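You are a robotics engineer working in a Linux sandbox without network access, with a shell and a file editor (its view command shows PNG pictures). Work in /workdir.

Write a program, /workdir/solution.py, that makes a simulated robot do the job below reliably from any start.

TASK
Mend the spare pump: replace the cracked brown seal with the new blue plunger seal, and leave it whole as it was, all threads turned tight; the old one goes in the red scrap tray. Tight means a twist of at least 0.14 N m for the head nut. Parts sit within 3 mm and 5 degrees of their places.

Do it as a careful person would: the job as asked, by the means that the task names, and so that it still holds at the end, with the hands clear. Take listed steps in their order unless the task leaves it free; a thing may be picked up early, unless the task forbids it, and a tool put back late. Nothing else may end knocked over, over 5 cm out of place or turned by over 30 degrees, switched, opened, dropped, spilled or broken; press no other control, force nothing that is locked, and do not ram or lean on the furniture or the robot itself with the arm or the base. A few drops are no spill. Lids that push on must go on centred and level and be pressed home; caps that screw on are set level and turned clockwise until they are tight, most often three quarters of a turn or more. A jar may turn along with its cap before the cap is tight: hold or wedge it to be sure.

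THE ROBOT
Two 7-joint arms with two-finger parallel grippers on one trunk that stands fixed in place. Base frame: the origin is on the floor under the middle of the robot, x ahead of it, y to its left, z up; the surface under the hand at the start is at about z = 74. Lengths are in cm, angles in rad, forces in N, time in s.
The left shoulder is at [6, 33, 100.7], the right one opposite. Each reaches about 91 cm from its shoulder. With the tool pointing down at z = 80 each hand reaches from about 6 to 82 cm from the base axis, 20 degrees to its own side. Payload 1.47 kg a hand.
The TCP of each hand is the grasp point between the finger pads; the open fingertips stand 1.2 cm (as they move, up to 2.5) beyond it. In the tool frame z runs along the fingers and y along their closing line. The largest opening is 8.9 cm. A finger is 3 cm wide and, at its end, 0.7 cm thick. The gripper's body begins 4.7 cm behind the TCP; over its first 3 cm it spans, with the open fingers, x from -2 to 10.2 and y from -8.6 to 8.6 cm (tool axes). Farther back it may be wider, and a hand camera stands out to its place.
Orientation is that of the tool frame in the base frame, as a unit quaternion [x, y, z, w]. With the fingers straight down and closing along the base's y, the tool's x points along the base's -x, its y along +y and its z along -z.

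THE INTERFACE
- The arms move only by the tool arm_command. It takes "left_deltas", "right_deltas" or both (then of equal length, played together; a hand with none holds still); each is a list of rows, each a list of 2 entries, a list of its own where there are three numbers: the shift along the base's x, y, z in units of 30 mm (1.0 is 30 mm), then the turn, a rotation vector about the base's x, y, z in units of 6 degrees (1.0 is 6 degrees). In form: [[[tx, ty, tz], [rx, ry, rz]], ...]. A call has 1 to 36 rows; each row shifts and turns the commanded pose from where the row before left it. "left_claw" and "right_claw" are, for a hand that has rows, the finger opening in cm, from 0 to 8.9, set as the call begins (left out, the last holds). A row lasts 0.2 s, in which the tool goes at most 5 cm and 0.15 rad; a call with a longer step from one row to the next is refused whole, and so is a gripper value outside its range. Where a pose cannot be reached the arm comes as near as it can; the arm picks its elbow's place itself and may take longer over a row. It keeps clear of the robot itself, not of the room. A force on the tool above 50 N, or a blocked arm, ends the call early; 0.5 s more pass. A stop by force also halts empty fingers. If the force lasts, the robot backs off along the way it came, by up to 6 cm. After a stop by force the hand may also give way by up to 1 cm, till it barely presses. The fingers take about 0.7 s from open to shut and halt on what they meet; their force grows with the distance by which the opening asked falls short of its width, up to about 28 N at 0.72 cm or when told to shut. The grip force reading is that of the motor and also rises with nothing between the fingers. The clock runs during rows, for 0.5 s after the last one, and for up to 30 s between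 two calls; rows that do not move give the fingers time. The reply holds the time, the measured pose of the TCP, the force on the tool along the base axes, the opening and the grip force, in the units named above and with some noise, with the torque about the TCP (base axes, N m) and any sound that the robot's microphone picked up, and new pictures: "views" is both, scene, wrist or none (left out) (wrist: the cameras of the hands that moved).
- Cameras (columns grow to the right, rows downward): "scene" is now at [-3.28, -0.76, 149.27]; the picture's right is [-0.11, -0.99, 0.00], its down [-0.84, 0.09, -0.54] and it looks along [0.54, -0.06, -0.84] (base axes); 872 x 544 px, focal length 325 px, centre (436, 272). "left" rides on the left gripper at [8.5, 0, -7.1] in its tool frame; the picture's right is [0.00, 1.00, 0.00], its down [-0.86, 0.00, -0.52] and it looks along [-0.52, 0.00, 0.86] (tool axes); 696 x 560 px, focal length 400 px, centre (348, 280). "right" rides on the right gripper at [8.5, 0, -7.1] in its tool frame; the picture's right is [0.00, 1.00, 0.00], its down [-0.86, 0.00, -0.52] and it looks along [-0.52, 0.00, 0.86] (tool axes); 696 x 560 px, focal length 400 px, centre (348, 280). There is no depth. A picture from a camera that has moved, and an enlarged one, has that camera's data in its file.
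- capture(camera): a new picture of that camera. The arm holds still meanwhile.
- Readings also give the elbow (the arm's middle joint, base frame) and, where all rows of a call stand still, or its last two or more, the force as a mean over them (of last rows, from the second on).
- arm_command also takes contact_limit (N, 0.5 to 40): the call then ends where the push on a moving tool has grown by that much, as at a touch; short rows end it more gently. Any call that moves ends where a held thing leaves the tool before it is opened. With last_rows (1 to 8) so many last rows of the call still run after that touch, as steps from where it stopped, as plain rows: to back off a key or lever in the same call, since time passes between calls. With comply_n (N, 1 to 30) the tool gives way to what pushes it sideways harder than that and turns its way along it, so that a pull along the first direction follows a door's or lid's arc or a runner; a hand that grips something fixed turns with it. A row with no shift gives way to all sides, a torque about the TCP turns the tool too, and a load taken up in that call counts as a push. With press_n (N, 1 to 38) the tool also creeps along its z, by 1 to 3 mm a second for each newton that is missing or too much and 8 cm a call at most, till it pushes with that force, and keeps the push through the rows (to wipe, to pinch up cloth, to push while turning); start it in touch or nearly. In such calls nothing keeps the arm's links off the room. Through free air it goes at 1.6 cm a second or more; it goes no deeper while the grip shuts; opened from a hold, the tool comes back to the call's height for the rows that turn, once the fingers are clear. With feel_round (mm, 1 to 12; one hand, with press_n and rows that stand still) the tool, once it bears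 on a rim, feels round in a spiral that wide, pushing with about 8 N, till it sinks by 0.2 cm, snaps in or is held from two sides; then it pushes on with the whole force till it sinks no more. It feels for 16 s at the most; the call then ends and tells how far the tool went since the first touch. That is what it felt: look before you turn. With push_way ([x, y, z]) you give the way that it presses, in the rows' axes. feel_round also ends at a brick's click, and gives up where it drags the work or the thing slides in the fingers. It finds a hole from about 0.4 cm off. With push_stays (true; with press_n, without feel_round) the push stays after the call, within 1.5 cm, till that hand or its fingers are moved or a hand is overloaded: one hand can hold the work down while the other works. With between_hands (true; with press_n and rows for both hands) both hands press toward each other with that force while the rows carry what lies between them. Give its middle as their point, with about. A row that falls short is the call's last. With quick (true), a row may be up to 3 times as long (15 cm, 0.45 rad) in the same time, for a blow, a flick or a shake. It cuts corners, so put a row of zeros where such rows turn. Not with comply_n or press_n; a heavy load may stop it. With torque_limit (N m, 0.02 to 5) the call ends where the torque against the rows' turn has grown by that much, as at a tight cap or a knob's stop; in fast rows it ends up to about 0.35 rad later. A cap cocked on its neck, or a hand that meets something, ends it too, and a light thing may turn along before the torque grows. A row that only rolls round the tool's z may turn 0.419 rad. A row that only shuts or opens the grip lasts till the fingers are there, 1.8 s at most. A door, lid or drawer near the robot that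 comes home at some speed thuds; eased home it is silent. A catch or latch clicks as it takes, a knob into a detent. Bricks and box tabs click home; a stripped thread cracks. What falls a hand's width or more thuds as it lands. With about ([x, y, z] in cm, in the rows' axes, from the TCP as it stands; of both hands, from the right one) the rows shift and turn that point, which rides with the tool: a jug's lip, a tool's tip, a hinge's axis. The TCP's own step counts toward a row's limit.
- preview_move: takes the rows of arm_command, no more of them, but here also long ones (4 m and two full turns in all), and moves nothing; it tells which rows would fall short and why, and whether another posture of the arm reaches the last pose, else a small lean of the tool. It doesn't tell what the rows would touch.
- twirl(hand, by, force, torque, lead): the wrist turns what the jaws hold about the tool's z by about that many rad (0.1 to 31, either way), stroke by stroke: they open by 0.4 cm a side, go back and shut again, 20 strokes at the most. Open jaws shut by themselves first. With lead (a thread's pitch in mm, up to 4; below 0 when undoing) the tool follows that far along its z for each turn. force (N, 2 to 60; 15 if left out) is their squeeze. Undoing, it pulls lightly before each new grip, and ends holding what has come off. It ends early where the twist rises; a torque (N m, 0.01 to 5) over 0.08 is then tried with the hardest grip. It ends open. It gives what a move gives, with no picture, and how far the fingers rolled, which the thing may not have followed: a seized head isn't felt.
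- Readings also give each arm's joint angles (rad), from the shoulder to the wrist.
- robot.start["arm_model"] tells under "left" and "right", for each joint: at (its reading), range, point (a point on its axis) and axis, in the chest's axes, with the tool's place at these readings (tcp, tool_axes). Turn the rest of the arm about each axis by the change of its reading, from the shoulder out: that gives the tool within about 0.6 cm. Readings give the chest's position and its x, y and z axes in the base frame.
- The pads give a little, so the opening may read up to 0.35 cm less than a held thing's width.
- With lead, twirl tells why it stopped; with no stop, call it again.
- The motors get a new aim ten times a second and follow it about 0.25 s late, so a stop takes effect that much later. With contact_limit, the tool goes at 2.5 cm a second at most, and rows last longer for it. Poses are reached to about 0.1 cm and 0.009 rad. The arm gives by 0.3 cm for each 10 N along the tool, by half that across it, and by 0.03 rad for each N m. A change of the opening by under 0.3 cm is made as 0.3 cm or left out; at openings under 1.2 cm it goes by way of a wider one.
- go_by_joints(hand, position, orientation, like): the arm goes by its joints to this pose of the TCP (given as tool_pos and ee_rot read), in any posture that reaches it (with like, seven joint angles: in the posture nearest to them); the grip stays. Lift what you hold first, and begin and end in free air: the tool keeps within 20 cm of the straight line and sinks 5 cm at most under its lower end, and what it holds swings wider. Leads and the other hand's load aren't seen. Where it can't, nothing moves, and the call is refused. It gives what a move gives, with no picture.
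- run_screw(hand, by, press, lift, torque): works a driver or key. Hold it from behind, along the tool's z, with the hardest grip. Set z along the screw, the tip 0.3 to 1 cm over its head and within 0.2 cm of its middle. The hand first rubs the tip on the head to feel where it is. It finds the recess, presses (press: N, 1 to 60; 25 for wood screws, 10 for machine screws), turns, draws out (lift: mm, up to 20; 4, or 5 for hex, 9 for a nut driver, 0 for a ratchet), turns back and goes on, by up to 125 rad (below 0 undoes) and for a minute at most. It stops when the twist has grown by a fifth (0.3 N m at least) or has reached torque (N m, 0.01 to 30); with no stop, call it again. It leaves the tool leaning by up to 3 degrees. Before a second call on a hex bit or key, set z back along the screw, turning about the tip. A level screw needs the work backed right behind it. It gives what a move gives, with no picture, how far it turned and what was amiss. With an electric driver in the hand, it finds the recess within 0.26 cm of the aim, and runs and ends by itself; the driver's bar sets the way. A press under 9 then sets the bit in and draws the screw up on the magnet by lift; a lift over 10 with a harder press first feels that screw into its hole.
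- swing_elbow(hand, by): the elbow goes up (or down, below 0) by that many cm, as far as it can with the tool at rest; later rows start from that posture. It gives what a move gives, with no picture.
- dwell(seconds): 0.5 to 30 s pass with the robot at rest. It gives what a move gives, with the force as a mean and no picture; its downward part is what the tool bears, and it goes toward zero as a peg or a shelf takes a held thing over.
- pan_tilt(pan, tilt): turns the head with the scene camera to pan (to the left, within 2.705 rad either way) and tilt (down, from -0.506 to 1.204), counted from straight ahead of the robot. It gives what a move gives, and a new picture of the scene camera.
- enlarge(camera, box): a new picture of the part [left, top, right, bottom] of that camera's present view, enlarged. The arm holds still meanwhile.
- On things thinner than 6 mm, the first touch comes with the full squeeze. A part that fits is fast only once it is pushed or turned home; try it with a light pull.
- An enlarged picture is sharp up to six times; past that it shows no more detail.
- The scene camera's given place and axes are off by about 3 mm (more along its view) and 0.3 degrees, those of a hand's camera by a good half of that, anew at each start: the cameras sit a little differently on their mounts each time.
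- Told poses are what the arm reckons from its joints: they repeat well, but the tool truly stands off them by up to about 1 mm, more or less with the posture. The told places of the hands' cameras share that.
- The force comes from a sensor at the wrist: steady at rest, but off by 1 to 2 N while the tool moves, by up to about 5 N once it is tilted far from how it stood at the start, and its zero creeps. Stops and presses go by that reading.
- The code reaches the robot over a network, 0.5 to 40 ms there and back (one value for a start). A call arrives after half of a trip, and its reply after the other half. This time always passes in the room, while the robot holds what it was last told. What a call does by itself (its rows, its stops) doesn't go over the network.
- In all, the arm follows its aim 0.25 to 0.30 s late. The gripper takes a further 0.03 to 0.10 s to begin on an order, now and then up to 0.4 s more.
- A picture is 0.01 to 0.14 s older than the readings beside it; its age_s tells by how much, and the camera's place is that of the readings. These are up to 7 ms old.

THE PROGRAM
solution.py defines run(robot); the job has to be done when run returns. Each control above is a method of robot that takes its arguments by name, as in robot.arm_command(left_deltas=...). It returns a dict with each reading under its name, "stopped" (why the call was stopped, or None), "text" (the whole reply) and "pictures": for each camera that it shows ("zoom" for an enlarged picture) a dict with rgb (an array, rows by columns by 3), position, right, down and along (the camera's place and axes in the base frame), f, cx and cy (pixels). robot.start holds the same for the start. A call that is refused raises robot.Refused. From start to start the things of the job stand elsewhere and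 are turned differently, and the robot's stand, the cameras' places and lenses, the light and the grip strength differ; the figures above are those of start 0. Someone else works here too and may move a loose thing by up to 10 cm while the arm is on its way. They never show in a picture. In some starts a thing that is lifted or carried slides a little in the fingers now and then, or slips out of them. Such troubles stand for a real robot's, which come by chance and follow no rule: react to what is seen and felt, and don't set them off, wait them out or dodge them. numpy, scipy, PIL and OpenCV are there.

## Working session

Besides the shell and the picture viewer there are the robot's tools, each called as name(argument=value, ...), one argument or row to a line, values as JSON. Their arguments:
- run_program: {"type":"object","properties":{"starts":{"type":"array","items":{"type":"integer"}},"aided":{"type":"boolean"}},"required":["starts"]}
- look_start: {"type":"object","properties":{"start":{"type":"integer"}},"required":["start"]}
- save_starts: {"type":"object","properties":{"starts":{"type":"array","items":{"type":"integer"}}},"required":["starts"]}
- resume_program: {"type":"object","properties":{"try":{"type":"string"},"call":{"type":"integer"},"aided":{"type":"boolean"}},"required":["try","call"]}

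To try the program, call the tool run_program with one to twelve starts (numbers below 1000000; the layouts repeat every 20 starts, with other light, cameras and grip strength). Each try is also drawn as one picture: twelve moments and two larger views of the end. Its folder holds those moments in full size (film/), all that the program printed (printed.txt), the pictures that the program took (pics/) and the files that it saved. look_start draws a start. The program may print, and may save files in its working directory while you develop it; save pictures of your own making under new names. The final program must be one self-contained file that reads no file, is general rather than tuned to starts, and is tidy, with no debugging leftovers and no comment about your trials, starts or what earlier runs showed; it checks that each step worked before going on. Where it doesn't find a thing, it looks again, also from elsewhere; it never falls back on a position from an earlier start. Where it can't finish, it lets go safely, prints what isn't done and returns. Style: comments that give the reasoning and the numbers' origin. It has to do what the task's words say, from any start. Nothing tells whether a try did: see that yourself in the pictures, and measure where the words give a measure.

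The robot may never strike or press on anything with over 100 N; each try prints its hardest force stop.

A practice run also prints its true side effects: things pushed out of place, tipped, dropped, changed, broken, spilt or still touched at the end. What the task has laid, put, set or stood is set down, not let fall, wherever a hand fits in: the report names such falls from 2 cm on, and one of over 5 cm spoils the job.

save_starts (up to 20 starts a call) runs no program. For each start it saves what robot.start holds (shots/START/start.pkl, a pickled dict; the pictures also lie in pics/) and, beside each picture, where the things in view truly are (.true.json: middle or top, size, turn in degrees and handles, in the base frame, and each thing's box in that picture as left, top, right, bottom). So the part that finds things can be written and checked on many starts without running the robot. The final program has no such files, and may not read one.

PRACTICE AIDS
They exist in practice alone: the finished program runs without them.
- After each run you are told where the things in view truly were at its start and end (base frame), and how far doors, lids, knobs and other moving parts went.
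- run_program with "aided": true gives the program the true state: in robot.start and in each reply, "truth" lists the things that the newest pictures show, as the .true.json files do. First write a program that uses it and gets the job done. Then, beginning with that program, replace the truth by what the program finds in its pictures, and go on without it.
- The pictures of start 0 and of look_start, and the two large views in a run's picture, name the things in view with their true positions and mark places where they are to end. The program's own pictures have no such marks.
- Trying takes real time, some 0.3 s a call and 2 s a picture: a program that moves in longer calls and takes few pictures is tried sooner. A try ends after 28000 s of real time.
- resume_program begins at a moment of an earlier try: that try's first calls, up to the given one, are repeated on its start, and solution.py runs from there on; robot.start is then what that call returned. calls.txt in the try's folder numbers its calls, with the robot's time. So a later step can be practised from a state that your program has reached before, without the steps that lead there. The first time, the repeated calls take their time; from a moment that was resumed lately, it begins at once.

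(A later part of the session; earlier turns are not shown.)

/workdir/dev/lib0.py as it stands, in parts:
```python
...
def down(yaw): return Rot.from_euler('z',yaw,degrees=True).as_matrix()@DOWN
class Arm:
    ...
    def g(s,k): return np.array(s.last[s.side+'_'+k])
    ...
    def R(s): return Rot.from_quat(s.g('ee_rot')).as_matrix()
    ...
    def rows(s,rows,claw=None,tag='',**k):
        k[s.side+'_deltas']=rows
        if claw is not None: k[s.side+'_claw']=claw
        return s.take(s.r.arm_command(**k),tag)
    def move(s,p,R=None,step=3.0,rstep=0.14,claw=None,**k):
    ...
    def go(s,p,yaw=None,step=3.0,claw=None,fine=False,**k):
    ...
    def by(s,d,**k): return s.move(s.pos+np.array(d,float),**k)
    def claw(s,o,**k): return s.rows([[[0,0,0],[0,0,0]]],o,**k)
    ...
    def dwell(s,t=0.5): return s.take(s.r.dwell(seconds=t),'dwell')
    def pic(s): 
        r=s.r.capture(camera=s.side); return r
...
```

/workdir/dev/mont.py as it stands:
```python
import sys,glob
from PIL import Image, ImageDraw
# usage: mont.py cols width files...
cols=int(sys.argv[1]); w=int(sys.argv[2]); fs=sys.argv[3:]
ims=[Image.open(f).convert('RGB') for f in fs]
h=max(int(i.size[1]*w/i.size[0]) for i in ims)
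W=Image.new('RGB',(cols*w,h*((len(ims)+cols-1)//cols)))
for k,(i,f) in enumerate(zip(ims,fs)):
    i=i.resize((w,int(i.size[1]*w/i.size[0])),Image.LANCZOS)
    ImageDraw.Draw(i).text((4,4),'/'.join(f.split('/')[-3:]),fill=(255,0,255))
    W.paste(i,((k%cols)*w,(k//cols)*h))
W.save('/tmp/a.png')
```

run_program(
  starts=[1,4,7,12],
  aided=true,
)

```text
start 1: the program ran to its end; ended at 84 s after 57 calls; force stops 0; side effects: none; picture: runs/012_start1/film.png
truly, at the start (base frame, cm): blue plunger seal middle [50.5, -11.0, 74.5], turned 66.0 degrees; seal case middle [61.5, 0.0, 83.4], turned -90.0 degrees; brass pump head middle [61.5, 0.0, 86.2], turned -90.0 degrees; head nut middle [61.5, 5.6, 87.8], turned -90.0 degrees; head nut middle [61.5, -5.6, 87.8], turned -90.0 degrees; red scrap tray top [46.0, -36.0, 74.4], turned -90.0 degrees; tee socket wrench middle [62.0, -33.0, 79.5], turned -90.0 degrees; red scrap tray middle [46.0, -36.0, 75.3], turned -90.0 degrees
truly, at the end (base frame, cm): blue plunger seal middle [50.5, -11.0, 74.5], turned 66.0 degrees; seal case middle [61.5, 0.0, 83.4], turned -90.0 degrees; brass pump head middle [61.5, 0.0, 86.2], turned -90.0 degrees; head nut middle [61.5, 5.6, 87.8], turned -90.0 degrees; head nut middle [61.5, -5.6, 87.8], turned -100.0 degrees; red scrap tray top [46.0, -36.0, 74.4], turned -90.0 degrees; pump leaflet middle [87.1, -8.8, 87.3], turned -78.0 degrees; tee socket wrench middle [62.0, -33.0, 79.5], turned -90.0 degrees; red scrap tray middle [46.0, -36.0, 75.3], turned -90.0 degrees
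('pos', [61.47, -5.7, 89.64], [0.527, 0.826, 0.148, 1.042, -0.113, 1.281, -0.38])
('grip', 22.0, np.float64(0.0))
[(122, -0.03, 1.28), (124, -0.03, 1.28), (126, -0.03, 1.28), (129, -0.03, 1.28), (130, -0.02, 1.28), (132, -0.01, 1.28), (134, -0.02, 1.28), (137, -0.02, 1.28), (139, -0.01, 1.28), (140, -0.01, 1.28), (143, -0.03, 1.28), (144, -0.01, 1.28), (146, 0.0, 1.28), (149, 0.01, 1.28), (150, -0.01, 1.28), (152, -0.02, 1.28)]
[(-58.0, 87.8)]
[(150, -0.01, 1.28), (149, 0.01, 1.28), (146, 0.0, 1.28), (145, -0.01, 1.28), (143, -0.01, 1.28), (141, 0.01, 1.28), (139, 0.0, 1.28), (137, 0.01, 1.28), (134, 0.01, 1.28), (133, 0.02, 1.28), (130, 0.01, 1.28), (129, 0.02, 1.28), (127, 0.03, 1.31), (124, 0.02, 1.31), (122, 0.04, 1.31), (121, 0.05, 1.31), (119, 0.08, 1.31), (117, 0.08, 1.31), (115, 0.11, 1.31), (113, 0.09, 1.31), (111, 0.15, 1.31), (109, 0.1, 1.36), (107, 0.11, 1.36), (105, 0.07, 1.41), (103, 0.1, 1.41), (101, 0.1, 1.44), (99, 0.09, 1.44), (97, 0.1, 1.44)]
[(-97.0, 87.8)]
(['head pan, tilt: [-0.168, 0.672]', 'fingers rolled: 3.002', 'strokes: 3'], 44.517360292817926, [(-100.0, 87.8)])

start 4: the program ran to its end; ended at 81 s after 57 calls; force stops 0; side effects: none; picture: runs/012_start4/film.png
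truly, at the start (base frame, cm): blue plunger seal middle [22.3, -8.7, 74.5], turned -116.0 degrees; seal case middle [46.5, 5.0, 83.4], turned -90.0 degrees; brass pump head middle [46.5, 5.0, 86.2], turned -90.0 degrees; head nut middle [46.5, 10.6, 87.8], turned -90.0 degrees; head nut middle [46.5, -0.6, 87.8], turned -90.0 degrees; red scrap tray top [34.2, -26.2, 74.4], turned 150.0 degrees; tee socket wrench middle [47.0, -28.0, 79.5], turned -90.0 degrees; red scrap tray middle [34.2, -26.2, 75.3], turned 150.0 degrees
truly, at the end (base frame, cm): blue plunger seal middle [22.3, -8.7, 74.5], turned -116.0 degrees; seal case middle [46.5, 5.0, 83.4], turned -90.0 degrees; brass pump head middle [46.5, 5.0, 86.2], turned -90.0 degrees; head nut middle [46.5, 10.6, 87.8], turned -90.0 degrees; head nut middle [46.5, -0.6, 87.8], turned -104.0 degrees; red scrap tray top [34.2, -26.2, 74.4], turned 150.0 degrees; tee socket wrench middle [47.0, -28.0, 79.5], turned -90.0 degrees; pump leaflet middle [73.8, 7.8, 87.3], turned -85.0 degrees; red scrap tray middle [34.2, -26.2, 75.3], turned 150.0 degrees
('pos', [46.47, -0.58, 89.62], [0.463, 0.264, 0.25, 1.93, -0.084, 0.956, -0.298])
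('grip', 28.1, np.float64(-0.01))
[(122, -0.02, 1.29), (124, -0.03, 1.29), (126, -0.01, 1.29), (128, -0.02, 1.29), (130, -0.02, 1.29), (132, 0.0, 1.29), (134, -0.02, 1.29), (136, 0.0, 1.29), (138, 0.0, 1.29), (140, 0.0, 1.29), (142, 0.0, 1.29), (144, 0.0, 1.29), (146, 0.0, 1.29), (148, 0.0, 1.29), (150, -0.01, 1.29), (152, 0.0, 1.29)]
[(-58.0, 87.8)]
[(150, 0.0, 1.29), (148, 0.01, 1.29), (146, -0.01, 1.29), (144, 0.01, 1.29), (142, 0.01, 1.29), (140, 0.0, 1.29), (138, 0.0, 1.29), (136, 0.01, 1.29), (134, 0.02, 1.29), (132, 0.02, 1.29), (130, 0.01, 1.29), (128, 0.0, 1.29), (126, 0.03, 1.29), (124, 0.06, 1.29), (122, 0.04, 1.29), (120, 0.05, 1.31), (118, 0.05, 1.31), (116, 0.13, 1.31), (114, 0.14, 1.31), (112, 0.14, 1.31), (110, 0.12, 1.31), (109, 0.25, 1.31), (106, 0.16, 1.31), (105, 0.18, 1.31), (103, 0.19, 1.36), (100, 0.16, 1.36), (98, 0.15, 1.4), (96, 0.17, 1.4)]
[(-103.0, 87.8)]
(['head pan, tilt: [-0.236, 1.201]', 'fingers rolled: 3.002', 'strokes: 3'], 44.77289241248472, [(-104.0, 87.8)])

start 7: the program ran to its end; ended at 82 s after 57 calls; force stops 0; side effects: none; picture: runs/012_start7/film.png
truly, at the start (base frame, cm): blue plunger seal middle [35.7, -8.6, 74.5], turned -90.0 degrees; seal case middle [46.5, 10.0, 83.4], turned -90.0 degrees; brass pump head middle [46.5, 10.0, 86.2], turned -90.0 degrees; head nut middle [46.5, 15.6, 87.8], turned -90.0 degrees; head nut middle [46.5, 4.4, 87.8], turned -90.0 degrees; red scrap tray top [31.8, -21.3, 74.4], turned -129.0 degrees; tee socket wrench middle [47.0, -23.0, 79.5], turned -90.0 degrees; red scrap tray middle [31.8, -21.3, 75.3], turned -129.0 degrees
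truly, at the end (base frame, cm): blue plunger seal middle [35.7, -8.6, 74.5], turned -90.0 degrees; seal case middle [46.5, 10.0, 83.4], turned -90.0 degrees; brass pump head middle [46.5, 10.0, 86.2], turned -90.0 degrees; head nut middle [46.5, 15.6, 87.8], turned -90.0 degrees; head nut middle [46.5, 4.4, 87.8], turned -101.0 degrees; red scrap tray top [31.8, -21.3, 74.4], turned -129.0 degrees; tee socket wrench middle [47.0, -23.0, 79.5], turned -90.0 degrees; pump leaflet middle [71.8, 18.8, 87.3], turned -99.0 degrees; red scrap tray middle [31.8, -21.3, 75.3], turned -129.0 degrees
('pos', [46.52, 4.39, 89.73], [0.567, 0.164, 0.047, 2.049, -0.002, 0.93, -0.435])
('grip', 21.1, np.float64(0.0))
[(122, -0.05, 1.27), (124, -0.02, 1.27), (126, -0.02, 1.27), (128, -0.02, 1.27), (130, -0.02, 1.27), (132, -0.03, 1.27), (134, 0.02, 1.27), (136, -0.01, 1.27), (138, -0.02, 1.27), (140, 0.0, 1.27), (142, 0.02, 1.27), (144, 0.0, 1.27), (146, 0.0, 1.27), (148, -0.02, 1.27), (150, -0.01, 1.27), (152, -0.01, 1.27)]
[(-58.0, 87.8)]
[(150, 0.01, 1.27), (148, 0.0, 1.27), (146, 0.0, 1.27), (144, 0.01, 1.27), (142, -0.01, 1.27), (140, -0.01, 1.27), (138, -0.01, 1.27), (136, 0.01, 1.27), (134, 0.0, 1.27), (132, 0.02, 1.27), (130, 0.02, 1.27), (128, 0.02, 1.27), (126, 0.03, 1.27), (124, 0.05, 1.33), (123, 0.03, 1.33), (120, 0.07, 1.33), (118, 0.1, 1.33), (117, 0.07, 1.33), (115, 0.08, 1.33), (112, 0.1, 1.33), (111, 0.15, 1.33), (109, 0.12, 1.33), (106, 0.14, 1.36), (104, 0.12, 1.36), (103, 0.1, 1.4), (100, 0.15, 1.4), (99, 0.12, 1.44), (96, 0.12, 1.44)]
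[(-100.0, 87.8)]
(['head pan, tilt: [-0.138, 1.023]', 'fingers rolled: 3.002', 'strokes: 3'], 44.66669537910542, [(-101.0, 87.8)])

start 12: the program ran to its end; ended at 83 s after 57 calls; force stops 0; side effects: none; picture: runs/012_start12/film.png
truly, at the start (base frame, cm): blue plunger seal middle [37.0, -6.0, 74.5], turned 177.0 degrees; seal case middle [56.5, 0.0, 83.4], turned -90.0 degrees; brass pump head middle [56.5, 0.0, 86.2], turned -90.0 degrees; head nut middle [56.5, 5.6, 87.8], turned -90.0 degrees; head nut middle [56.5, -5.6, 87.8], turned -90.0 degrees; red scrap tray top [38.8, -23.3, 74.4], turned -177.0 degrees; red scrap tray middle [38.8, -23.3, 75.3], turned -177.0 degrees; tee socket wrench middle [57.0, -33.0, 79.5], turned -90.0 degrees
truly, at the end (base frame, cm): blue plunger seal middle [37.0, -6.0, 74.5], turned 177.0 degrees; seal case middle [56.5, 0.0, 83.4], turned -90.0 degrees; brass pump head middle [56.5, 0.0, 86.2], turned -90.0 degrees; head nut middle [56.5, 5.6, 87.8], turned -90.0 degrees; head nut middle [56.5, -5.6, 87.8], turned -107.0 degrees; red scrap tray top [38.8, -23.3, 74.4], turned -177.0 degrees; pump leaflet middle [78.1, 0.7, 87.3], turned -74.0 degrees; tee socket wrench middle [57.0, -33.0, 79.5], turned -90.0 degrees; red scrap tray middle [38.8, -23.3, 75.3], turned -177.0 degrees
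('pos', [56.5, -5.65, 89.65], [0.658, 0.632, -0.005, 1.36, 0.003, 1.148, -0.396])
('grip', 28.0, np.float64(0.01))
[(122, -0.02, 1.27), (124, 0.0, 1.27), (126, 0.0, 1.27), (128, -0.01, 1.27), (130, 0.0, 1.27), (132, -0.01, 1.27), (134, -0.01, 1.27), (136, -0.01, 1.27), (138, 0.0, 1.27), (140, -0.01, 1.27), (142, 0.01, 1.27), (144, 0.0, 1.27), (146, 0.01, 1.27), (148, 0.01, 1.27), (150, 0.01, 1.27), (152, 0.0, 1.27)]
[(-58.0, 87.8)]
[(150, 0.02, 1.27), (148, 0.0, 1.27), (146, 0.01, 1.27), (144, 0.0, 1.27), (142, 0.01, 1.27), (140, 0.0, 1.27), (138, 0.01, 1.27), (136, 0.02, 1.27), (134, 0.02, 1.27), (132, 0.02, 1.27), (130, 0.01, 1.27), (128, 0.03, 1.27), (126, 0.04, 1.27), (124, 0.04, 1.27), (122, 0.09, 1.27), (120, 0.05, 1.27), (118, 0.05, 1.27), (116, 0.12, 1.32), (114, 0.1, 1.32), (112, 0.08, 1.32), (110, 0.13, 1.32), (109, 0.14, 1.32), (107, 0.18, 1.32), (105, 0.17, 1.32), (103, 0.21, 1.32), (101, 0.2, 1.36), (99, 0.22, 1.36), (96, 0.15, 1.4)]
[(-106.0, 87.8)]
(['head pan, tilt: [-0.052, 0.956]', 'fingers rolled: 3.002', 'strokes: 3'], 45.02818478231566, [(-107.0, 87.8)])
```

```bash
cd /workdir
python3 - <<'E'
import pickle,numpy as np
d=pickle.load(open('shots/0/start.pkl','rb'))
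for s in('left','right'):
    m=d['arm_model'][s]; p=np.array(m['point']); a=np.array(m['axis']); t=np.array(m['tcp'])
    S,E,W=p[0],p[3],p[4]
    print(np.linalg.norm(E-S),np.linalg.norm(W-E),np.linalg.norm(p[6]-W),np.linalg.norm(t-p[6]), (E-S)@a[3],(W-E)@a[3])
    from scipy.spatial.transform import Rotation as R
    for q in (0,.3,.5,.6,.7,.8,1.0,1.3):
        w=E+R.from_rotvec(a[3]*(q-m['at'][3])).apply(W-E); print(q,round(np.linalg.norm(w-S),1),end='; ')
    print()
for s in range(0,20,3):
    d=pickle.load(open(f'shots/{s}/start.pkl','rb'))
    for h in('left','right'):
        Rm=R.from_quat(d[h+'_ee_rot']).as_matrix(); c=d['pictures'][h]
        print(s,h,(Rm.T@(np.array(c['position'])-d[h+'_tool_pos'])).round(2),(Rm.T@c['along']).round(4),(Rm.T@c['right']).round(4),c['position'],[k for k in c if k not in('rgb',)] if s==0 else '')
E
cat > dev/e11.py <<'E'
def tr(r,*names):
    for t in r['truth']:
        if any(n in t['name'] for n in names): print('   ',t['name'],t.get('centre'),t['size'],t.get('yaw'),t.get('tilt'),t.get('foot_top_z'))
def lean(yaw,a):
    return down(yaw)@Rot.from_euler('y',-a,degrees=True).as_matrix()
def run(robot):
    L=Arm(robot,'left'); R=Arm(robot,'right')
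    P=np.array([t['centre'] for t in robot.start['truth'] if t['name']=='seal case'][0])
    W=np.array([P[0]+.5,P[1]-33,83.9])
    L.move([30,45,108]); R.last=L.last
    R.go([W[0],W[1],93],0,claw=4)
    R.pic()
    robot.enlarge(camera='right',box=[248,170,448,370])
    R.go([W[0],W[1],93],90)
    print(R.last['text'].split('\n')[-6:])
    A=lean(90,30); print(A)
    R.move([W[0],W[1],93],A)
    print(R.g('joint angles'))
    R.move(W-A[:,2]*(1.0+4),A); R.pic()
    R.move(W-A[:,2]*1.0,A,step=1);R.move(W-A[:,2]*1.0,A,step=1)
    R.claw(0)
    R.pic()
    R.by([0,0,15],step=1)
    tr(R.pic(),'wrench')
    robot.enlarge(camera='right',box=[228,20,468,260])
    r=robot.preview_move(right_deltas=[[[0,14,0],[0,0,-7]]]); print(r['text'])
    r=robot.preview_move(right_deltas=[[[0,1,0],[0,0,0]]]); print(r['text'])
    r=robot.preview_move(right_deltas=[[[0,1,0],[0,0,0]],[[9,24,0],[0,0,0]]]); print(r['text'],r.keys())
E
cat dev/lib0.py dev/e11.py > solution.py
```

```text
29.767084170271026 35.1164875806223 12.321071381986227 14.98000333778334 -0.002673999999999661 0.004296999999996374
0 63.6; 0.3 64.8; 0.5 64.8; 0.6 64.6; 0.7 64.2; 0.8 63.6; 1.0 62.0; 1.3 58.5; 
29.76863617971102 35.111424066819055 12.328199381904888 14.98 0.0008059999999983342 -0.006737999999996476
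0 63.6; 0.3 64.8; 0.5 64.8; 0.6 64.6; 0.7 64.2; 0.8 63.6; 1.0 62.0; 1.3 58.5; 
0 left [ 8.43 -0.03 -7.12] [-0.5169 -0.0013  0.856 ] [0.001  1.     0.0021] [ 27.66  28.96 116.54] ['position', 'right', 'down', 'along', 'f', 'cx', 'cy', 'age_s']
0 right [ 8.4   0.03 -7.11] [-0.5175 -0.0009  0.8557] [0.0011 1.     0.0017] [ 29.41 -10.1  116.33] ['position', 'right', 'down', 'along', 'f', 'cx', 'cy', 'age_s']
3 left [ 8.46 -0.07 -7.18] [-5.180e-01 -8.000e-04  8.554e-01] [-5.e-04  1.e+00  7.e-04] [ 23.51  22.57 124.49] 
3 right [ 8.38 -0.06 -7.12] [-5.186e-01 -5.000e-04  8.550e-01] [-2.e-04  1.e+00  4.e-04] [ 29.22 -10.97 120.72] 
6 left [ 8.49  0.05 -7.14] [-5.160e-01  6.000e-04  8.566e-01] [ 1.e-03  1.e+00 -1.e-04] [ 34.54  17.18 114.4 ] 
6 right [ 8.54  0.08 -7.11] [-0.5151 -0.0011  0.8571] [-2.0e-04  1.0e+00  1.2e-03] [ 27.08 -16.19 124.26] 
9 left [ 8.47 -0.05 -7.11] [-5.170e-01  5.000e-04  8.559e-01] [ 2.e-04  1.e+00 -5.e-04] [ 26.24  18.16 118.96] 
9 right [ 8.41 -0.05 -7.14] [-5.164e-01  1.000e-04  8.563e-01] [-2.e-04  1.e+00 -1.e-04] [ 29.42 -10.05 122.6 ] 
12 left [ 8.44  0.03 -7.17] [-0.5169  0.      0.8561] [0.0016 1.     0.001 ] [ 29.28  10.57 121.75] 
12 right [ 8.46  0.1  -7.1 ] [-5.171e-01 -1.000e-04  8.559e-01] [1.e-03 1.e+00 7.e-04] [ 27.69 -14.97 120.54] 
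15 left [ 8.57 -0.05 -7.18] [-0.5155  0.      0.8568] [8.e-04 1.e+00 5.e-04] [ 21.9   24.57 122.76] 
15 right [ 8.55 -0.11 -7.13] [-5.165e-01 -6.000e-04  8.563e-01] [9.0e-04 1.0e+00 1.3e-03] [ 30.01  -6.91 120.36] 
18 left [ 8.57 -0.05 -7.15] [-5.155e-01  8.000e-04  8.569e-01] [-4.0e-04  1.0e+00 -1.1e-03] [ 26.43  17.54 118.83] 
18 right [ 8.54 -0.09 -7.13] [-5.161e-01  4.000e-04  8.565e-01] [ 1.e-04  1.e+00 -4.e-04] [ 30.15  -6.16 117.78] 
```

run_program(
  starts=[3],
  aided=true,
)

```text
start 3: the program ran to its end; ended at 21 s after 19 calls; force stops 0; side effects: pump wrench is still touched; picture: runs/013_start3/film.png
truly, at the start (base frame, cm): blue plunger seal middle [50.8, 8.1, 74.5], turned 165.0 degrees; seal case middle [61.5, 15.0, 83.4], turned -90.0 degrees; brass pump head middle [61.5, 15.0, 86.2], turned -90.0 degrees; head nut middle [61.5, 20.6, 87.8], turned -90.0 degrees; head nut middle [61.5, 9.4, 87.8], turned -90.0 degrees; red scrap tray top [46.0, -21.0, 74.4], turned -90.0 degrees; tee socket wrench middle [62.0, -18.0, 79.5], turned -90.0 degrees; red scrap tray middle [46.0, -21.0, 75.3], turned -90.0 degrees
truly, at the end (base frame, cm): blue plunger seal middle [50.8, 8.1, 74.5], turned 165.0 degrees; seal case middle [61.5, 15.0, 83.4], turned -90.0 degrees; brass pump head middle [61.5, 15.0, 86.2], turned -90.0 degrees; head nut middle [61.5, 20.6, 87.8], turned -90.0 degrees; head nut middle [61.5, 9.4, 87.8], turned -90.0 degrees; red scrap tray top [46.0, -21.0, 74.4], turned -90.0 degrees; tee socket wrench middle [62.0, -18.1, 94.5], turned -90.0 degrees; red scrap tray middle [46.0, -21.0, 75.3], turned -90.0 degrees; pump leaflet middle [87.4, 9.9, 87.3], turned -86.0 degrees
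 t 2.4 p [ 30.    44.96 108.03] e [-0.1  0.  -0.1] F [-0.1 -0.1  0.4] T [ 0.01 -0.01  0.  ] o 8.89 0.1 stop  []
 t 6.0 p [ 62.08 -17.98  93.13] e [ 0.1  0.2 -0.1] F [ 0.  -0.2 -0.1] T [0.03 0.   0.  ] o 3.99 0.1 stop  []
 t 10.2 p [ 62.03 -18.01  93.03] e [89.8 -0.   0.2] F [0.  0.2 0.2] T [-0.03 -0.03  0.  ] o 3.99 0.1 stop  []
 t 11.0 p [ 62.03 -18.01  93.03] e [89.8 -0.   0.2] F [0.  0.2 0.2] T [-0.03 -0.02  0.  ] o 3.99 0.0 stop  []
['right_joint angles: [1.145, 0.789, -1.246, 1.578, 0.764, 1.339, 1.377]', 'right_elbow: [19.59, -15.01, 120.19]', "right joints allow a turn about the tool's z of: [1.745, -4.712]", 'chest position: [-0.02, 0.01, 100.68]', 'chest axes: [[1.0, 0.0, 0.0], [0.0, 1.0, 0.0], [0.0, 0.0, 1.0]]', 'head pan, tilt: [-0.086, 0.892]']
[[-1.92296269e-16 -1.00000000e+00  1.11022302e-16]
 [-8.66025404e-01  2.22044605e-16  5.00000000e-01]
 [-5.00000000e-01  0.00000000e+00 -8.66025404e-01]]
 t 12.4 p [ 61.96 -17.89  92.94] e [90.3 -0.  29.7] F [ 0.9  0.5 -0.7] T [-0.01  0.09  0.05] o 3.99 0.0 stop  []
[ 0.904  0.614 -1.059  1.696  1.079  1.375  1.11 ]
 t 13.3 p [ 61.95 -20.57  88.2 ] e [90.  0. 30.] F [ 0.5  0.1 -0.9] T [0.04 0.06 0.05] o 3.99 0.1 stop  []
 t 15.0 p [ 62.02 -18.51  84.8 ] e [90.   0.1 29.9] F [ 1.   0.4 -0.5] T [-0.02  0.12  0.08] o 3.99 0.1 stop  []
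 t 15.7 p [ 62.02 -18.52  84.83] e [90.   0.1 29.9] F [ 1.   0.3 -0.4] T [0.   0.12 0.08] o 3.99 0.0 stop  []
 t 16.9 p [ 62.02 -18.52  84.83] e [90.   0.1 29.9] F [ 0.8  0.6 -0.5] T [-0.03  0.08  0.07] o 1.61 28.5 stop  []
 t 20.5 p [ 62.04 -18.58  99.81] e [89.9  0.1 29.9] F [ 0.4 -0.1 -1.5] T [0.07 0.05 0.03] o 1.61 27.9 stop  []
    tee socket wrench [62.0, -18.1, 94.5] [8.0, 2.2, 10.3] -90.0 0 [89.4, 99.7]
every row is in reach
every row is in reach
right hand would fall short: row 2 (row 2: the arm is stretched; short by 53.9 cm and 0.0 rad; no clear posture reaches the last pose from here) dict_keys(['stopped', 'text', 'right hand would fall short', 'truth', 'pictures'])
```

```bash
cd /workdir; python3 dev/mont.py 3 600 $(ls runs/013_start3/pics/*.png | tail -6); head -9 runs/013_start3/printed.txt | cut -c1-200
```

```text
 t 2.4 p [ 30.    44.96 108.03] e [-0.1  0.  -0.1] F [-0.1 -0.1  0.4] T [ 0.01 -0.01  0.  ] o 8.89 0.1 stop  []
 t 6.0 p [ 62.08 -17.98  93.13] e [ 0.1  0.2 -0.1] F [ 0.  -0.2 -0.1] T [0.03 0.   0.  ] o 3.99 0.1 stop  []
 t 10.2 p [ 62.03 -18.01  93.03] e [89.8 -0.   0.2] F [0.  0.2 0.2] T [-0.03 -0.03  0.  ] o 3.99 0.1 stop  []
 t 11.0 p [ 62.03 -18.01  93.03] e [89.8 -0.   0.2] F [0.  0.2 0.2] T [-0.03 -0.02  0.  ] o 3.99 0.0 stop  []
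['right_joint angles: [1.145, 0.789, -1.246, 1.578, 0.764, 1.339, 1.377]', 'right_elbow: [19.59, -15.01, 120.19]', "right joints allow a turn about the tool's z of: [1.745, -4.712]", 'chest position: 
[[-1.92296269e-16 -1.00000000e+00  1.11022302e-16]
 [-8.66025404e-01  2.22044605e-16  5.00000000e-01]
 [-5.00000000e-01  0.00000000e+00 -8.66025404e-01]]
 t 12.4 p [ 61.96 -17.89  92.94] e [90.3 -0.  29.7] F [ 0.9  0.5 -0.7] T [-0.01  0.09  0.05] o 3.99 0.0 stop  []
```

View /tmp/a.png

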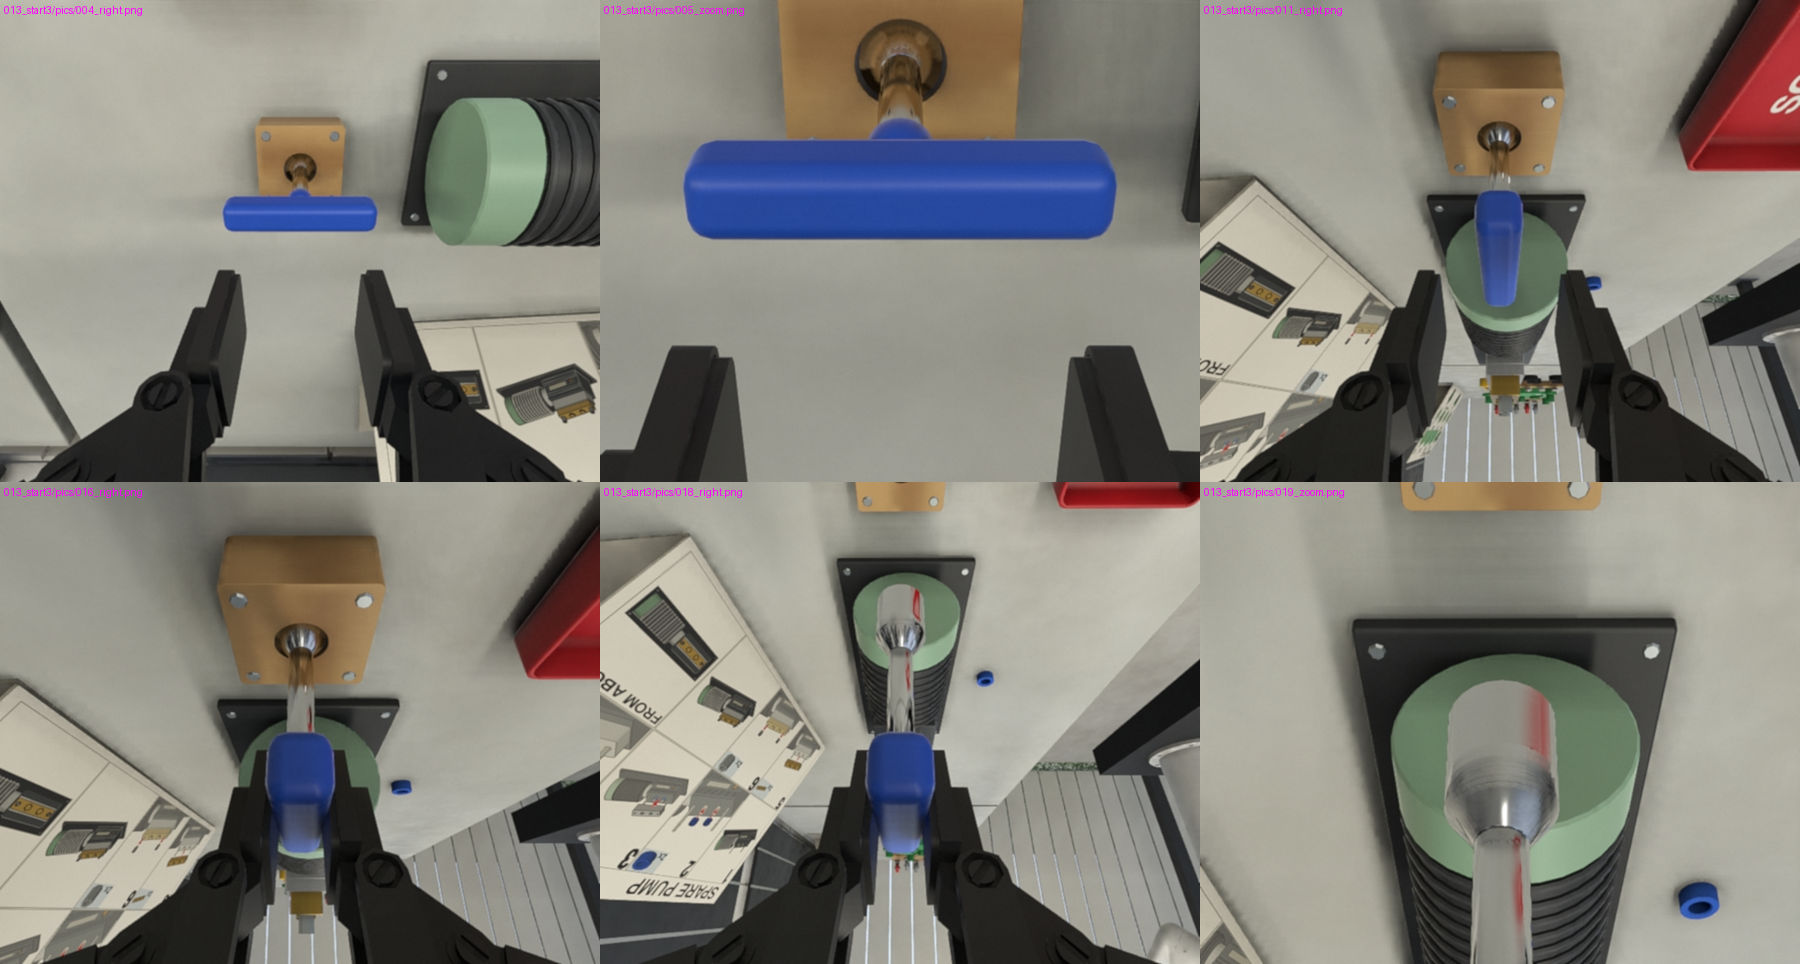

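```bash
cd /workdir; cat > dev/e12.py <<'E'
def tr(r,*names):
    for t in r['truth']:
        if any(n in t['name'] for n in names): print('   ',t['name'],t.get('centre'),t['size'],t.get('yaw'),t.get('tilt'),t.get('foot_top_z'))
def lean(yaw,a):
    return down(yaw)@Rot.from_euler('y',-a,degrees=True).as_matrix()
def run(robot):
    R=Arm(robot,'right')
    tip=lean(90,30).T@np.array([-0.02,0.52,-10.43])
    N=np.array([61.5,20.6,89.2])
    A=lean(60,30)
    R.move(N+[0,0,2]-A@tip,A)
    R.move(N-A@tip,A);R.move(N-A@tip,A)
    print(R.g('joint angles'))
    tr(R.pic(),'wrench')
    robot.enlarge(camera='right',box=[268,60,428,220])
    R.by([0,0,-2.5],step=0.1,contact_limit=4)
    tr(R.pic(),'wrench','nut')
    ab=(R.R@tip).tolist()
    R.rows([[[0,0,0],[0,0,0]]]*2)
    for i in range(10):
        R.rows([[[0,0,0],[0,0,-5/6]]]*1,about=(R.R@tip).tolist())
        R.by([0,0,-2.5],step=0.1,contact_limit=4)
        z=(R.pos+R.R@tip)[2]
        print('tip',(R.pos+R.R@tip).round(2))
        if z<87.6: break
    tr(R.pic(),'wrench','nut')
    for i in range(14):
        R.rows([[[0,0,0],[0,0,-4/6]],[[0,0,0],[0,0,0]],[[0,0,0],[0,0,0]]],about=(R.R@tip).tolist())
        F=R.g('contact_force');T=R.g('wrist_torque')-np.cross(R.R@tip/100,F)
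        print('Tz',T[2].round(3))
        if i%3==1: tr(R.pic(),'wrench','nut')
E
cat dev/lib0.py dev/e12.py > solution.py
```

```text
(no output)
```

resume_program(
  try="013_start3",
  call=16,
  aided=true,
)

```text
start 3: the program ran to its end; ended at 60 s after 40 calls; force stops 0; side effects: pump wrench is still touched; picture: runs/014_start3/film.png
truly, at the start (base frame, cm): blue plunger seal middle [50.8, 8.1, 74.5], turned 165.0 degrees; seal case middle [61.5, 15.0, 83.4], turned -90.0 degrees; brass pump head middle [61.5, 15.0, 86.2], turned -90.0 degrees; head nut middle [61.5, 20.6, 87.8], turned -90.0 degrees; head nut middle [61.5, 9.4, 87.8], turned -90.0 degrees; red scrap tray top [46.0, -21.0, 74.4], turned -90.0 degrees; tee socket wrench middle [62.0, -18.0, 79.5], turned -90.0 degrees; red scrap tray middle [46.0, -21.0, 75.3], turned -90.0 degrees
truly, at the end (base frame, cm): blue plunger seal middle [50.8, 8.1, 74.5], turned 165.0 degrees; seal case middle [61.5, 15.0, 83.4], turned -90.0 degrees; brass pump head middle [61.5, 15.0, 86.2], turned -90.0 degrees; head nut middle [61.5, 20.6, 87.8], turned -91.0 degrees; head nut middle [61.5, 9.4, 87.8], turned -90.0 degrees; red scrap tray top [46.0, -21.0, 74.4], turned -90.0 degrees; tee socket wrench middle [61.5, 20.6, 92.2], turned -156.0 degrees; pump leaflet middle [87.4, 9.9, 87.3], turned -86.0 degrees
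5, 20.6, 87.8] [1.3, 1.5, 1.6] -90.0 0 [87.0, 88.6]
    head nut [61.5, 9.4, 87.8] [1.3, 1.5, 1.6] -90.0 0 [87.0, 88.6]
    tee socket wrench [61.5, 20.6, 92.2] [8.0, 2.2, 10.3] -155.0 0 [87.0, 97.3]
 t 51.4 p [60.98 20.36 97.47] e [ 27.4 -27.   13.3] F [0.5 0.1 0.5] T [0.12 0.23 0.23] o 1.61 28.0 stop  []
Tz 0.231
 t 52.2 p [60.97 20.36 97.46] e [ 27.5 -27.1  13.3] F [ 0.1 -0.2  0.7] T [0.16 0.19 0.15] o 1.61 27.9 stop  []
Tz 0.151
 t 53.0 p [60.97 20.36 97.46] e [ 27.5 -27.1  13.3] F [ 0.4 -0.2  0.3] T [0.12 0.2  0.14] o 1.61 27.9 stop  []
Tz 0.142
    head nut [61.5, 20.6, 87.8] [1.3, 1.5, 1.6] -90.0 0 [87.0, 88.6]
    head nut [61.5, 9.4, 87.8] [1.3, 1.5, 1.6] -90.0 0 [87.0, 88.6]
    tee socket wrench [61.5, 20.6, 92.2] [8.0, 2.2, 10.3] -156.0 1 [87.0, 97.4]
 t 53.8 p [60.97 20.36 97.46] e [ 27.5 -27.1  13.3] F [ 0.1 -0.2  0.5] T [0.09 0.21 0.14] o 1.61 27.6 stop  []
Tz 0.141
 t 54.5 p [60.97 20.36 97.46] e [ 27.3 -27.1  13.3] F [ 0.1 -0.1  0.5] T [0.08 0.21 0.12] o 1.61 28.0 stop  []
Tz 0.121
 t 55.3 p [60.97 20.36 97.46] e [ 27.3 -27.1  13.3] F [-0.4 -0.1  0.2] T [0.08 0.15 0.1 ] o 1.61 28.4 stop  []
Tz 0.1
    head nut [61.5, 20.6, 87.8] [1.3, 1.5, 1.6] -91.0 0 [87.0, 88.6]
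    head nut [61.5, 9.4, 87.8] [1.3, 1.5, 1.6] -90.0 0 [87.0, 88.6]
    tee socket wrench [61.5, 20.6, 92.2] [8.0, 2.2, 10.3] -156.0 1 [87.0, 97.4]
 t 56.1 p [60.97 20.36 97.46] e [ 27.3 -27.1  13.3] F [-0.2  0.   0.2] T [0.06 0.17 0.11] o 1.61 27.9 stop  []
Tz 0.11
 t 56.9 p [60.97 20.36 97.46] e [ 27.3 -27.1  13.3] F [-0.2 -0.3  0.3] T [0.12 0.15 0.1 ] o 1.61 27.5 stop  []
Tz 0.101
 t 57.7 p [60.97 20.36 97.46] e [ 27.2 -27.2  13.1] F [-0.3 -0.2  0.3] T [0.08 0.17 0.1 ] o 1.61 28.3 stop  []
Tz 0.1
    head nut [61.5, 20.6, 87.8] [1.3, 1.5, 1.6] -91.0 0 [87.0, 88.6]
    head nut [61.5, 9.4, 87.8] [1.3, 1.5, 1.6] -90.0 0 [87.0, 88.6]
    tee socket wrench [61.5, 20.6, 92.2] [8.0, 2.2, 10.3] -156.0 1 [87.0, 97.4]
 t 58.5 p [60.97 20.36 97.46] e [ 27.3 -27.1  13.3] F [-0.3 -0.5  0.4] T [0.14 0.15 0.13] o 1.61 27.8 stop  []
Tz 0.132
 t 59.3 p [60.97 20.36 97.46] e [ 27.2 -27.2  13.1] F [-0.8 -0.7  0.4] T [0.17 0.23 0.16] o 1.61 28.0 stop  []
Tz 0.162
 t 60.0 p [60.97 20.36 97.46] e [ 27.2 -27.2  13.1] F [-0.3 -0.6  0.1] T [0.12 0.16 0.12] o 1.61 28.1 stop  []
Tz 0.122
    head nut [61.5, 20.6, 87.8] [1.3, 1.5, 1.6] -91.0 0 [87.0, 88.6]
    head nut [61.5, 9.4, 87.8] [1.3, 1.5, 1.6] -90.0 0 [87.0, 88.6]
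    tee socket wrench [61.5, 20.6, 92.2] [8.0, 2.2, 10.3] -156.0 1 [87.0, 97.4]
```

```bash
cd /workdir; python3 dev/mont.py 3 500 $(ls runs/014_start3/pics/*.png | tail -9 | head -3); head -28 runs/014_start3/printed.txt | cut -c1-140
```

```text
 t 24.7 p [ 61.3   20.19 101.68] e [ 63.6 -14.8  26.6] F [ 0.4 -0.1 -0.9] T [0.01 0.06 0.04] o 1.61 27.5 stop  []
 t 26.2 p [61.26 20.25 99.45] e [ 63.4 -14.3  26.7] F [ 0.4  0.  -1.1] T [0.   0.06 0.03] o 1.61 27.9 stop  []
 t 27.0 p [61.24 20.12 99.69] e [ 63.4 -14.3  26.7] F [ 0.7 -0.3 -1. ] T [0.02 0.1  0.08] o 1.61 27.6 stop  []
[ 1.258  0.967 -1.075  1.061  1.168  1.108  2.379]
    tee socket wrench [61.5, 20.6, 94.4] [8.0, 2.2, 10.3] -120.0 0 [89.3, 99.6]
 t 30.1 p [61.28 20.09 98.93] e [ 63.5 -14.5  26.8] F [0.9 0.  0.3] T [0.05 0.08 0.06] o 1.61 27.6 stop stopped in row 12 (right hand): the 
    head nut [61.5, 20.6, 87.8] [1.3, 1.5, 1.6] -90.0 0 [87.0, 88.6]
    head nut [61.5, 9.4, 87.8] [1.3, 1.5, 1.6] -90.0 0 [87.0, 88.6]
    tee socket wrench [61.5, 20.5, 93.7] [8.0, 2.2, 10.3] -120.0 0 [88.5, 98.8]
 t 31.1 p [61.28 20.09 98.93] e [ 63.5 -14.5  26.8] F [ 0.8  0.  -0.1] T [0.04 0.07 0.06] o 1.61 27.5 stop  []
 t 31.9 p [61.2  20.17 98.94] e [ 58.9 -16.7  25.3] F [ 1.4  0.5 -0.4] T [0.09 0.06 0.06] o 1.61 28.3 stop  []
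 t 33.4 p [61.21 20.16 98.93] e [ 59.  -16.8  25.4] F [ 0.9 -0.1  0.3] T [0.08 0.03 0.06] o 1.61 27.7 stop stopped in row 5 (right hand): th
tip [61.53 20.6  88.5 ]
 t 34.3 p [61.19 20.14 98.94] e [ 54.1 -18.8  24.1] F [ 0.9  0.5 -0.1] T [0.14 0.05 0.06] o 1.61 27.7 stop  []
 t 35.8 p [61.2  20.17 98.93] e [ 54.1 -18.7  24. ] F [ 1.  -0.2  0.5] T [0.08 0.03 0.06] o 1.61 27.7 stop stopped in row 5 (right hand): th
tip [61.52 20.59 88.5 ]
 t 36.6 p [61.06 20.17 98.93] e [ 49.3 -21.   22.7] F [ 0.7  1.  -0.5] T [ 0.11 -0.05  0.01] o 1.61 27.4 stop  []
 t 38.1 p [61.08 20.2  98.92] e [ 49.2 -21.   22.5] F [0.5 0.4 0.5] T [ 0.   -0.03  0.  ] o 1.61 28.0 stop stopped in row 5 (right hand): th
tip [61.48 20.63 88.49]
 t 39.0 p [61.11 20.29 98.95] e [ 44.3 -22.6  20.3] F [1.  0.2 0. ] T [ 0.14 -0.05  0.06] o 1.61 28.0 stop  []
 t 40.7 p [61.1  20.29 98.93] e [ 44.3 -22.7  20.3] F [ 0.5 -0.3  0.7] T [0.03 0.05 0.05] o 1.61 27.9 stop stopped in row 6 (right hand): th
tip [61.54 20.62 88.5 ]
 t 41.4 p [61.11 20.29 98.9 ] e [ 39.2 -24.3  18.4] F [ 0.7 -0.2 -0.5] T [0.16 0.11 0.09] o 1.61 27.7 stop  []
 t 44.0 p [61.08 20.29 98.28] e [ 39.2 -24.3  18.4] F [ 1.  -0.1 -0.4] T [ 0.05 -0.06  0.02] o 1.61 28.1 stop stopped in row 10 (right hand)
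tip [61.52 20.61 87.85]
 t 44.9 p [61.04 20.34 98.34] e [ 33.7 -25.8  16. ] F [ 1.4 -0.1 -0.4] T [0.   0.12 0.06] o 1.61 27.8 stop  []
 t 48.2 p [61.05 20.34 97.43] e [ 33.7 -25.6  16.1] F [ 0.5 -0.6  0.6] T [0.05 0.04 0.06] o 1.61 28.2 stop stopped in row 14 (right hand): t
tip [61.47 20.61 87.  ]
```

View /tmp/a.png

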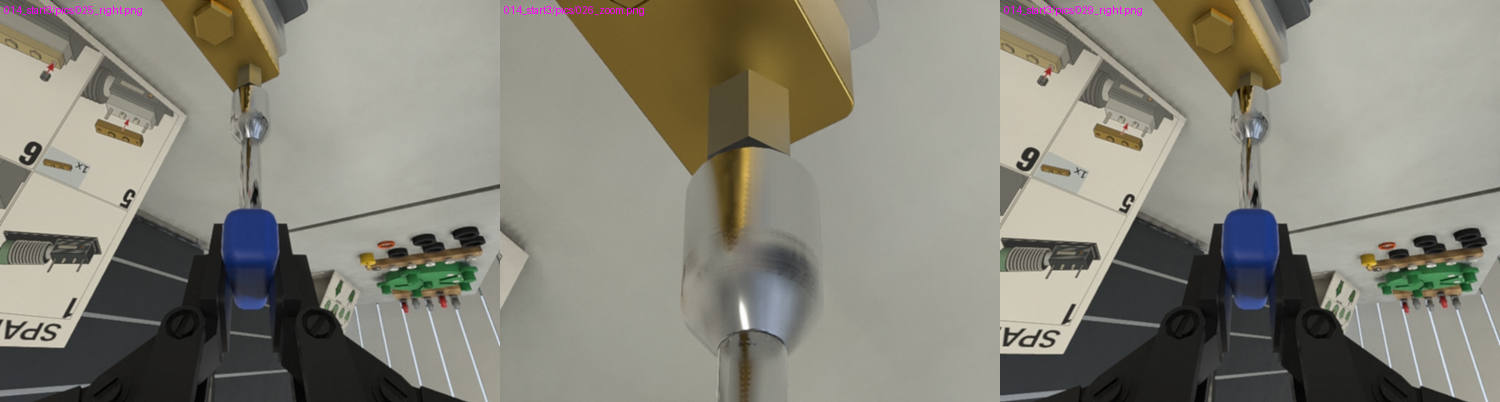

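```bash
cd /workdir
cat > dev/e13.py <<'E'
def tr(r,*names):
    for t in r['truth']:
        if any(n in t['name'] for n in names): print('   ',t['name'],t.get('centre'),t['size'],t.get('yaw'),t.get('tilt'),t.get('foot_top_z'))
def lean(yaw,a):
    return down(yaw)@Rot.from_euler('y',-a,degrees=True).as_matrix()
import io,contextlib
def run(robot):
  out=[]
  with contextlib.redirect_stdout(io.StringIO()):
    L=Arm(robot,'left'); R=Arm(robot,'right')
    P=np.array([t['centre'] for t in robot.start['truth'] if t['name']=='seal case'][0])
    W=np.array([P[0]+.5,P[1]-33,83.9])
    L.move([30,45,108]); R.last=L.last
    R.go([W[0],W[1],95],90,claw=4)
    A=lean(90,40)
    R.move([W[0],W[1],93],A)
    R.move(W-A[:,2]*(1.0+4),A)
    R.move(W-A[:,2]*1.0,A,step=1);R.move(W-A[:,2]*1.0,A,step=1)
    R.claw(0)
    tip=R.R.T@(np.array([W[0],W[1],74.4])-R.pos)
    R.by([0,0,17],step=1)
    N=np.array([P[0],P[1]+5.6,89.2])
    R.move(N+[0,0,2]-A@tip,A)
    R.move(N-A@tip,A);R.move(N-A@tip,A)
    out.append(R.g('joint angles'))
    for y in (-20,-40,-50,-60,-70,-80,10,20,30,40):
        out.append((y,robot.preview_move(right_deltas=[[[0,0,0],[0,0,y/6]]])['text'][:110]))
    robot.enlarge(camera='right',box=[268,20,428,180])
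    R.dwell(); T0=R.g('wrist_torque')-np.cross(R.R@tip/100,R.g('contact_force'))
    R.by([0,0,-2.5],step=0.1,contact_limit=4)
    out.append((R.pos+R.R@tip).round(2))
    for i in range(16):
        R.rows([[[0,0,0],[0,0,-4/6]],[[0,0,0],[0,0,0]],[[0,0,0],[0,0,0]]],about=(R.R@tip).tolist())
        F=R.g('contact_force');T=R.g('wrist_torque')-np.cross(R.R@tip/100,F)-T0
        o=[round(R.yaw,1),T[2].round(3),F.tolist(),float(R.g('opening')),[l for l in R.last['text'].split('\n') if 'sound' in l or 'heard' in l]]
        if i%2: o.append([(t['name'][-6:],t['yaw']) for t in R.pic()['truth'] if 'nut' in t['name'] or 'wrench' in t['name']])
        out.append(o)
  for o in out: print(o)
E
cat dev/lib0.py dev/e13.py > solution.py
```

```text
(no output)
```

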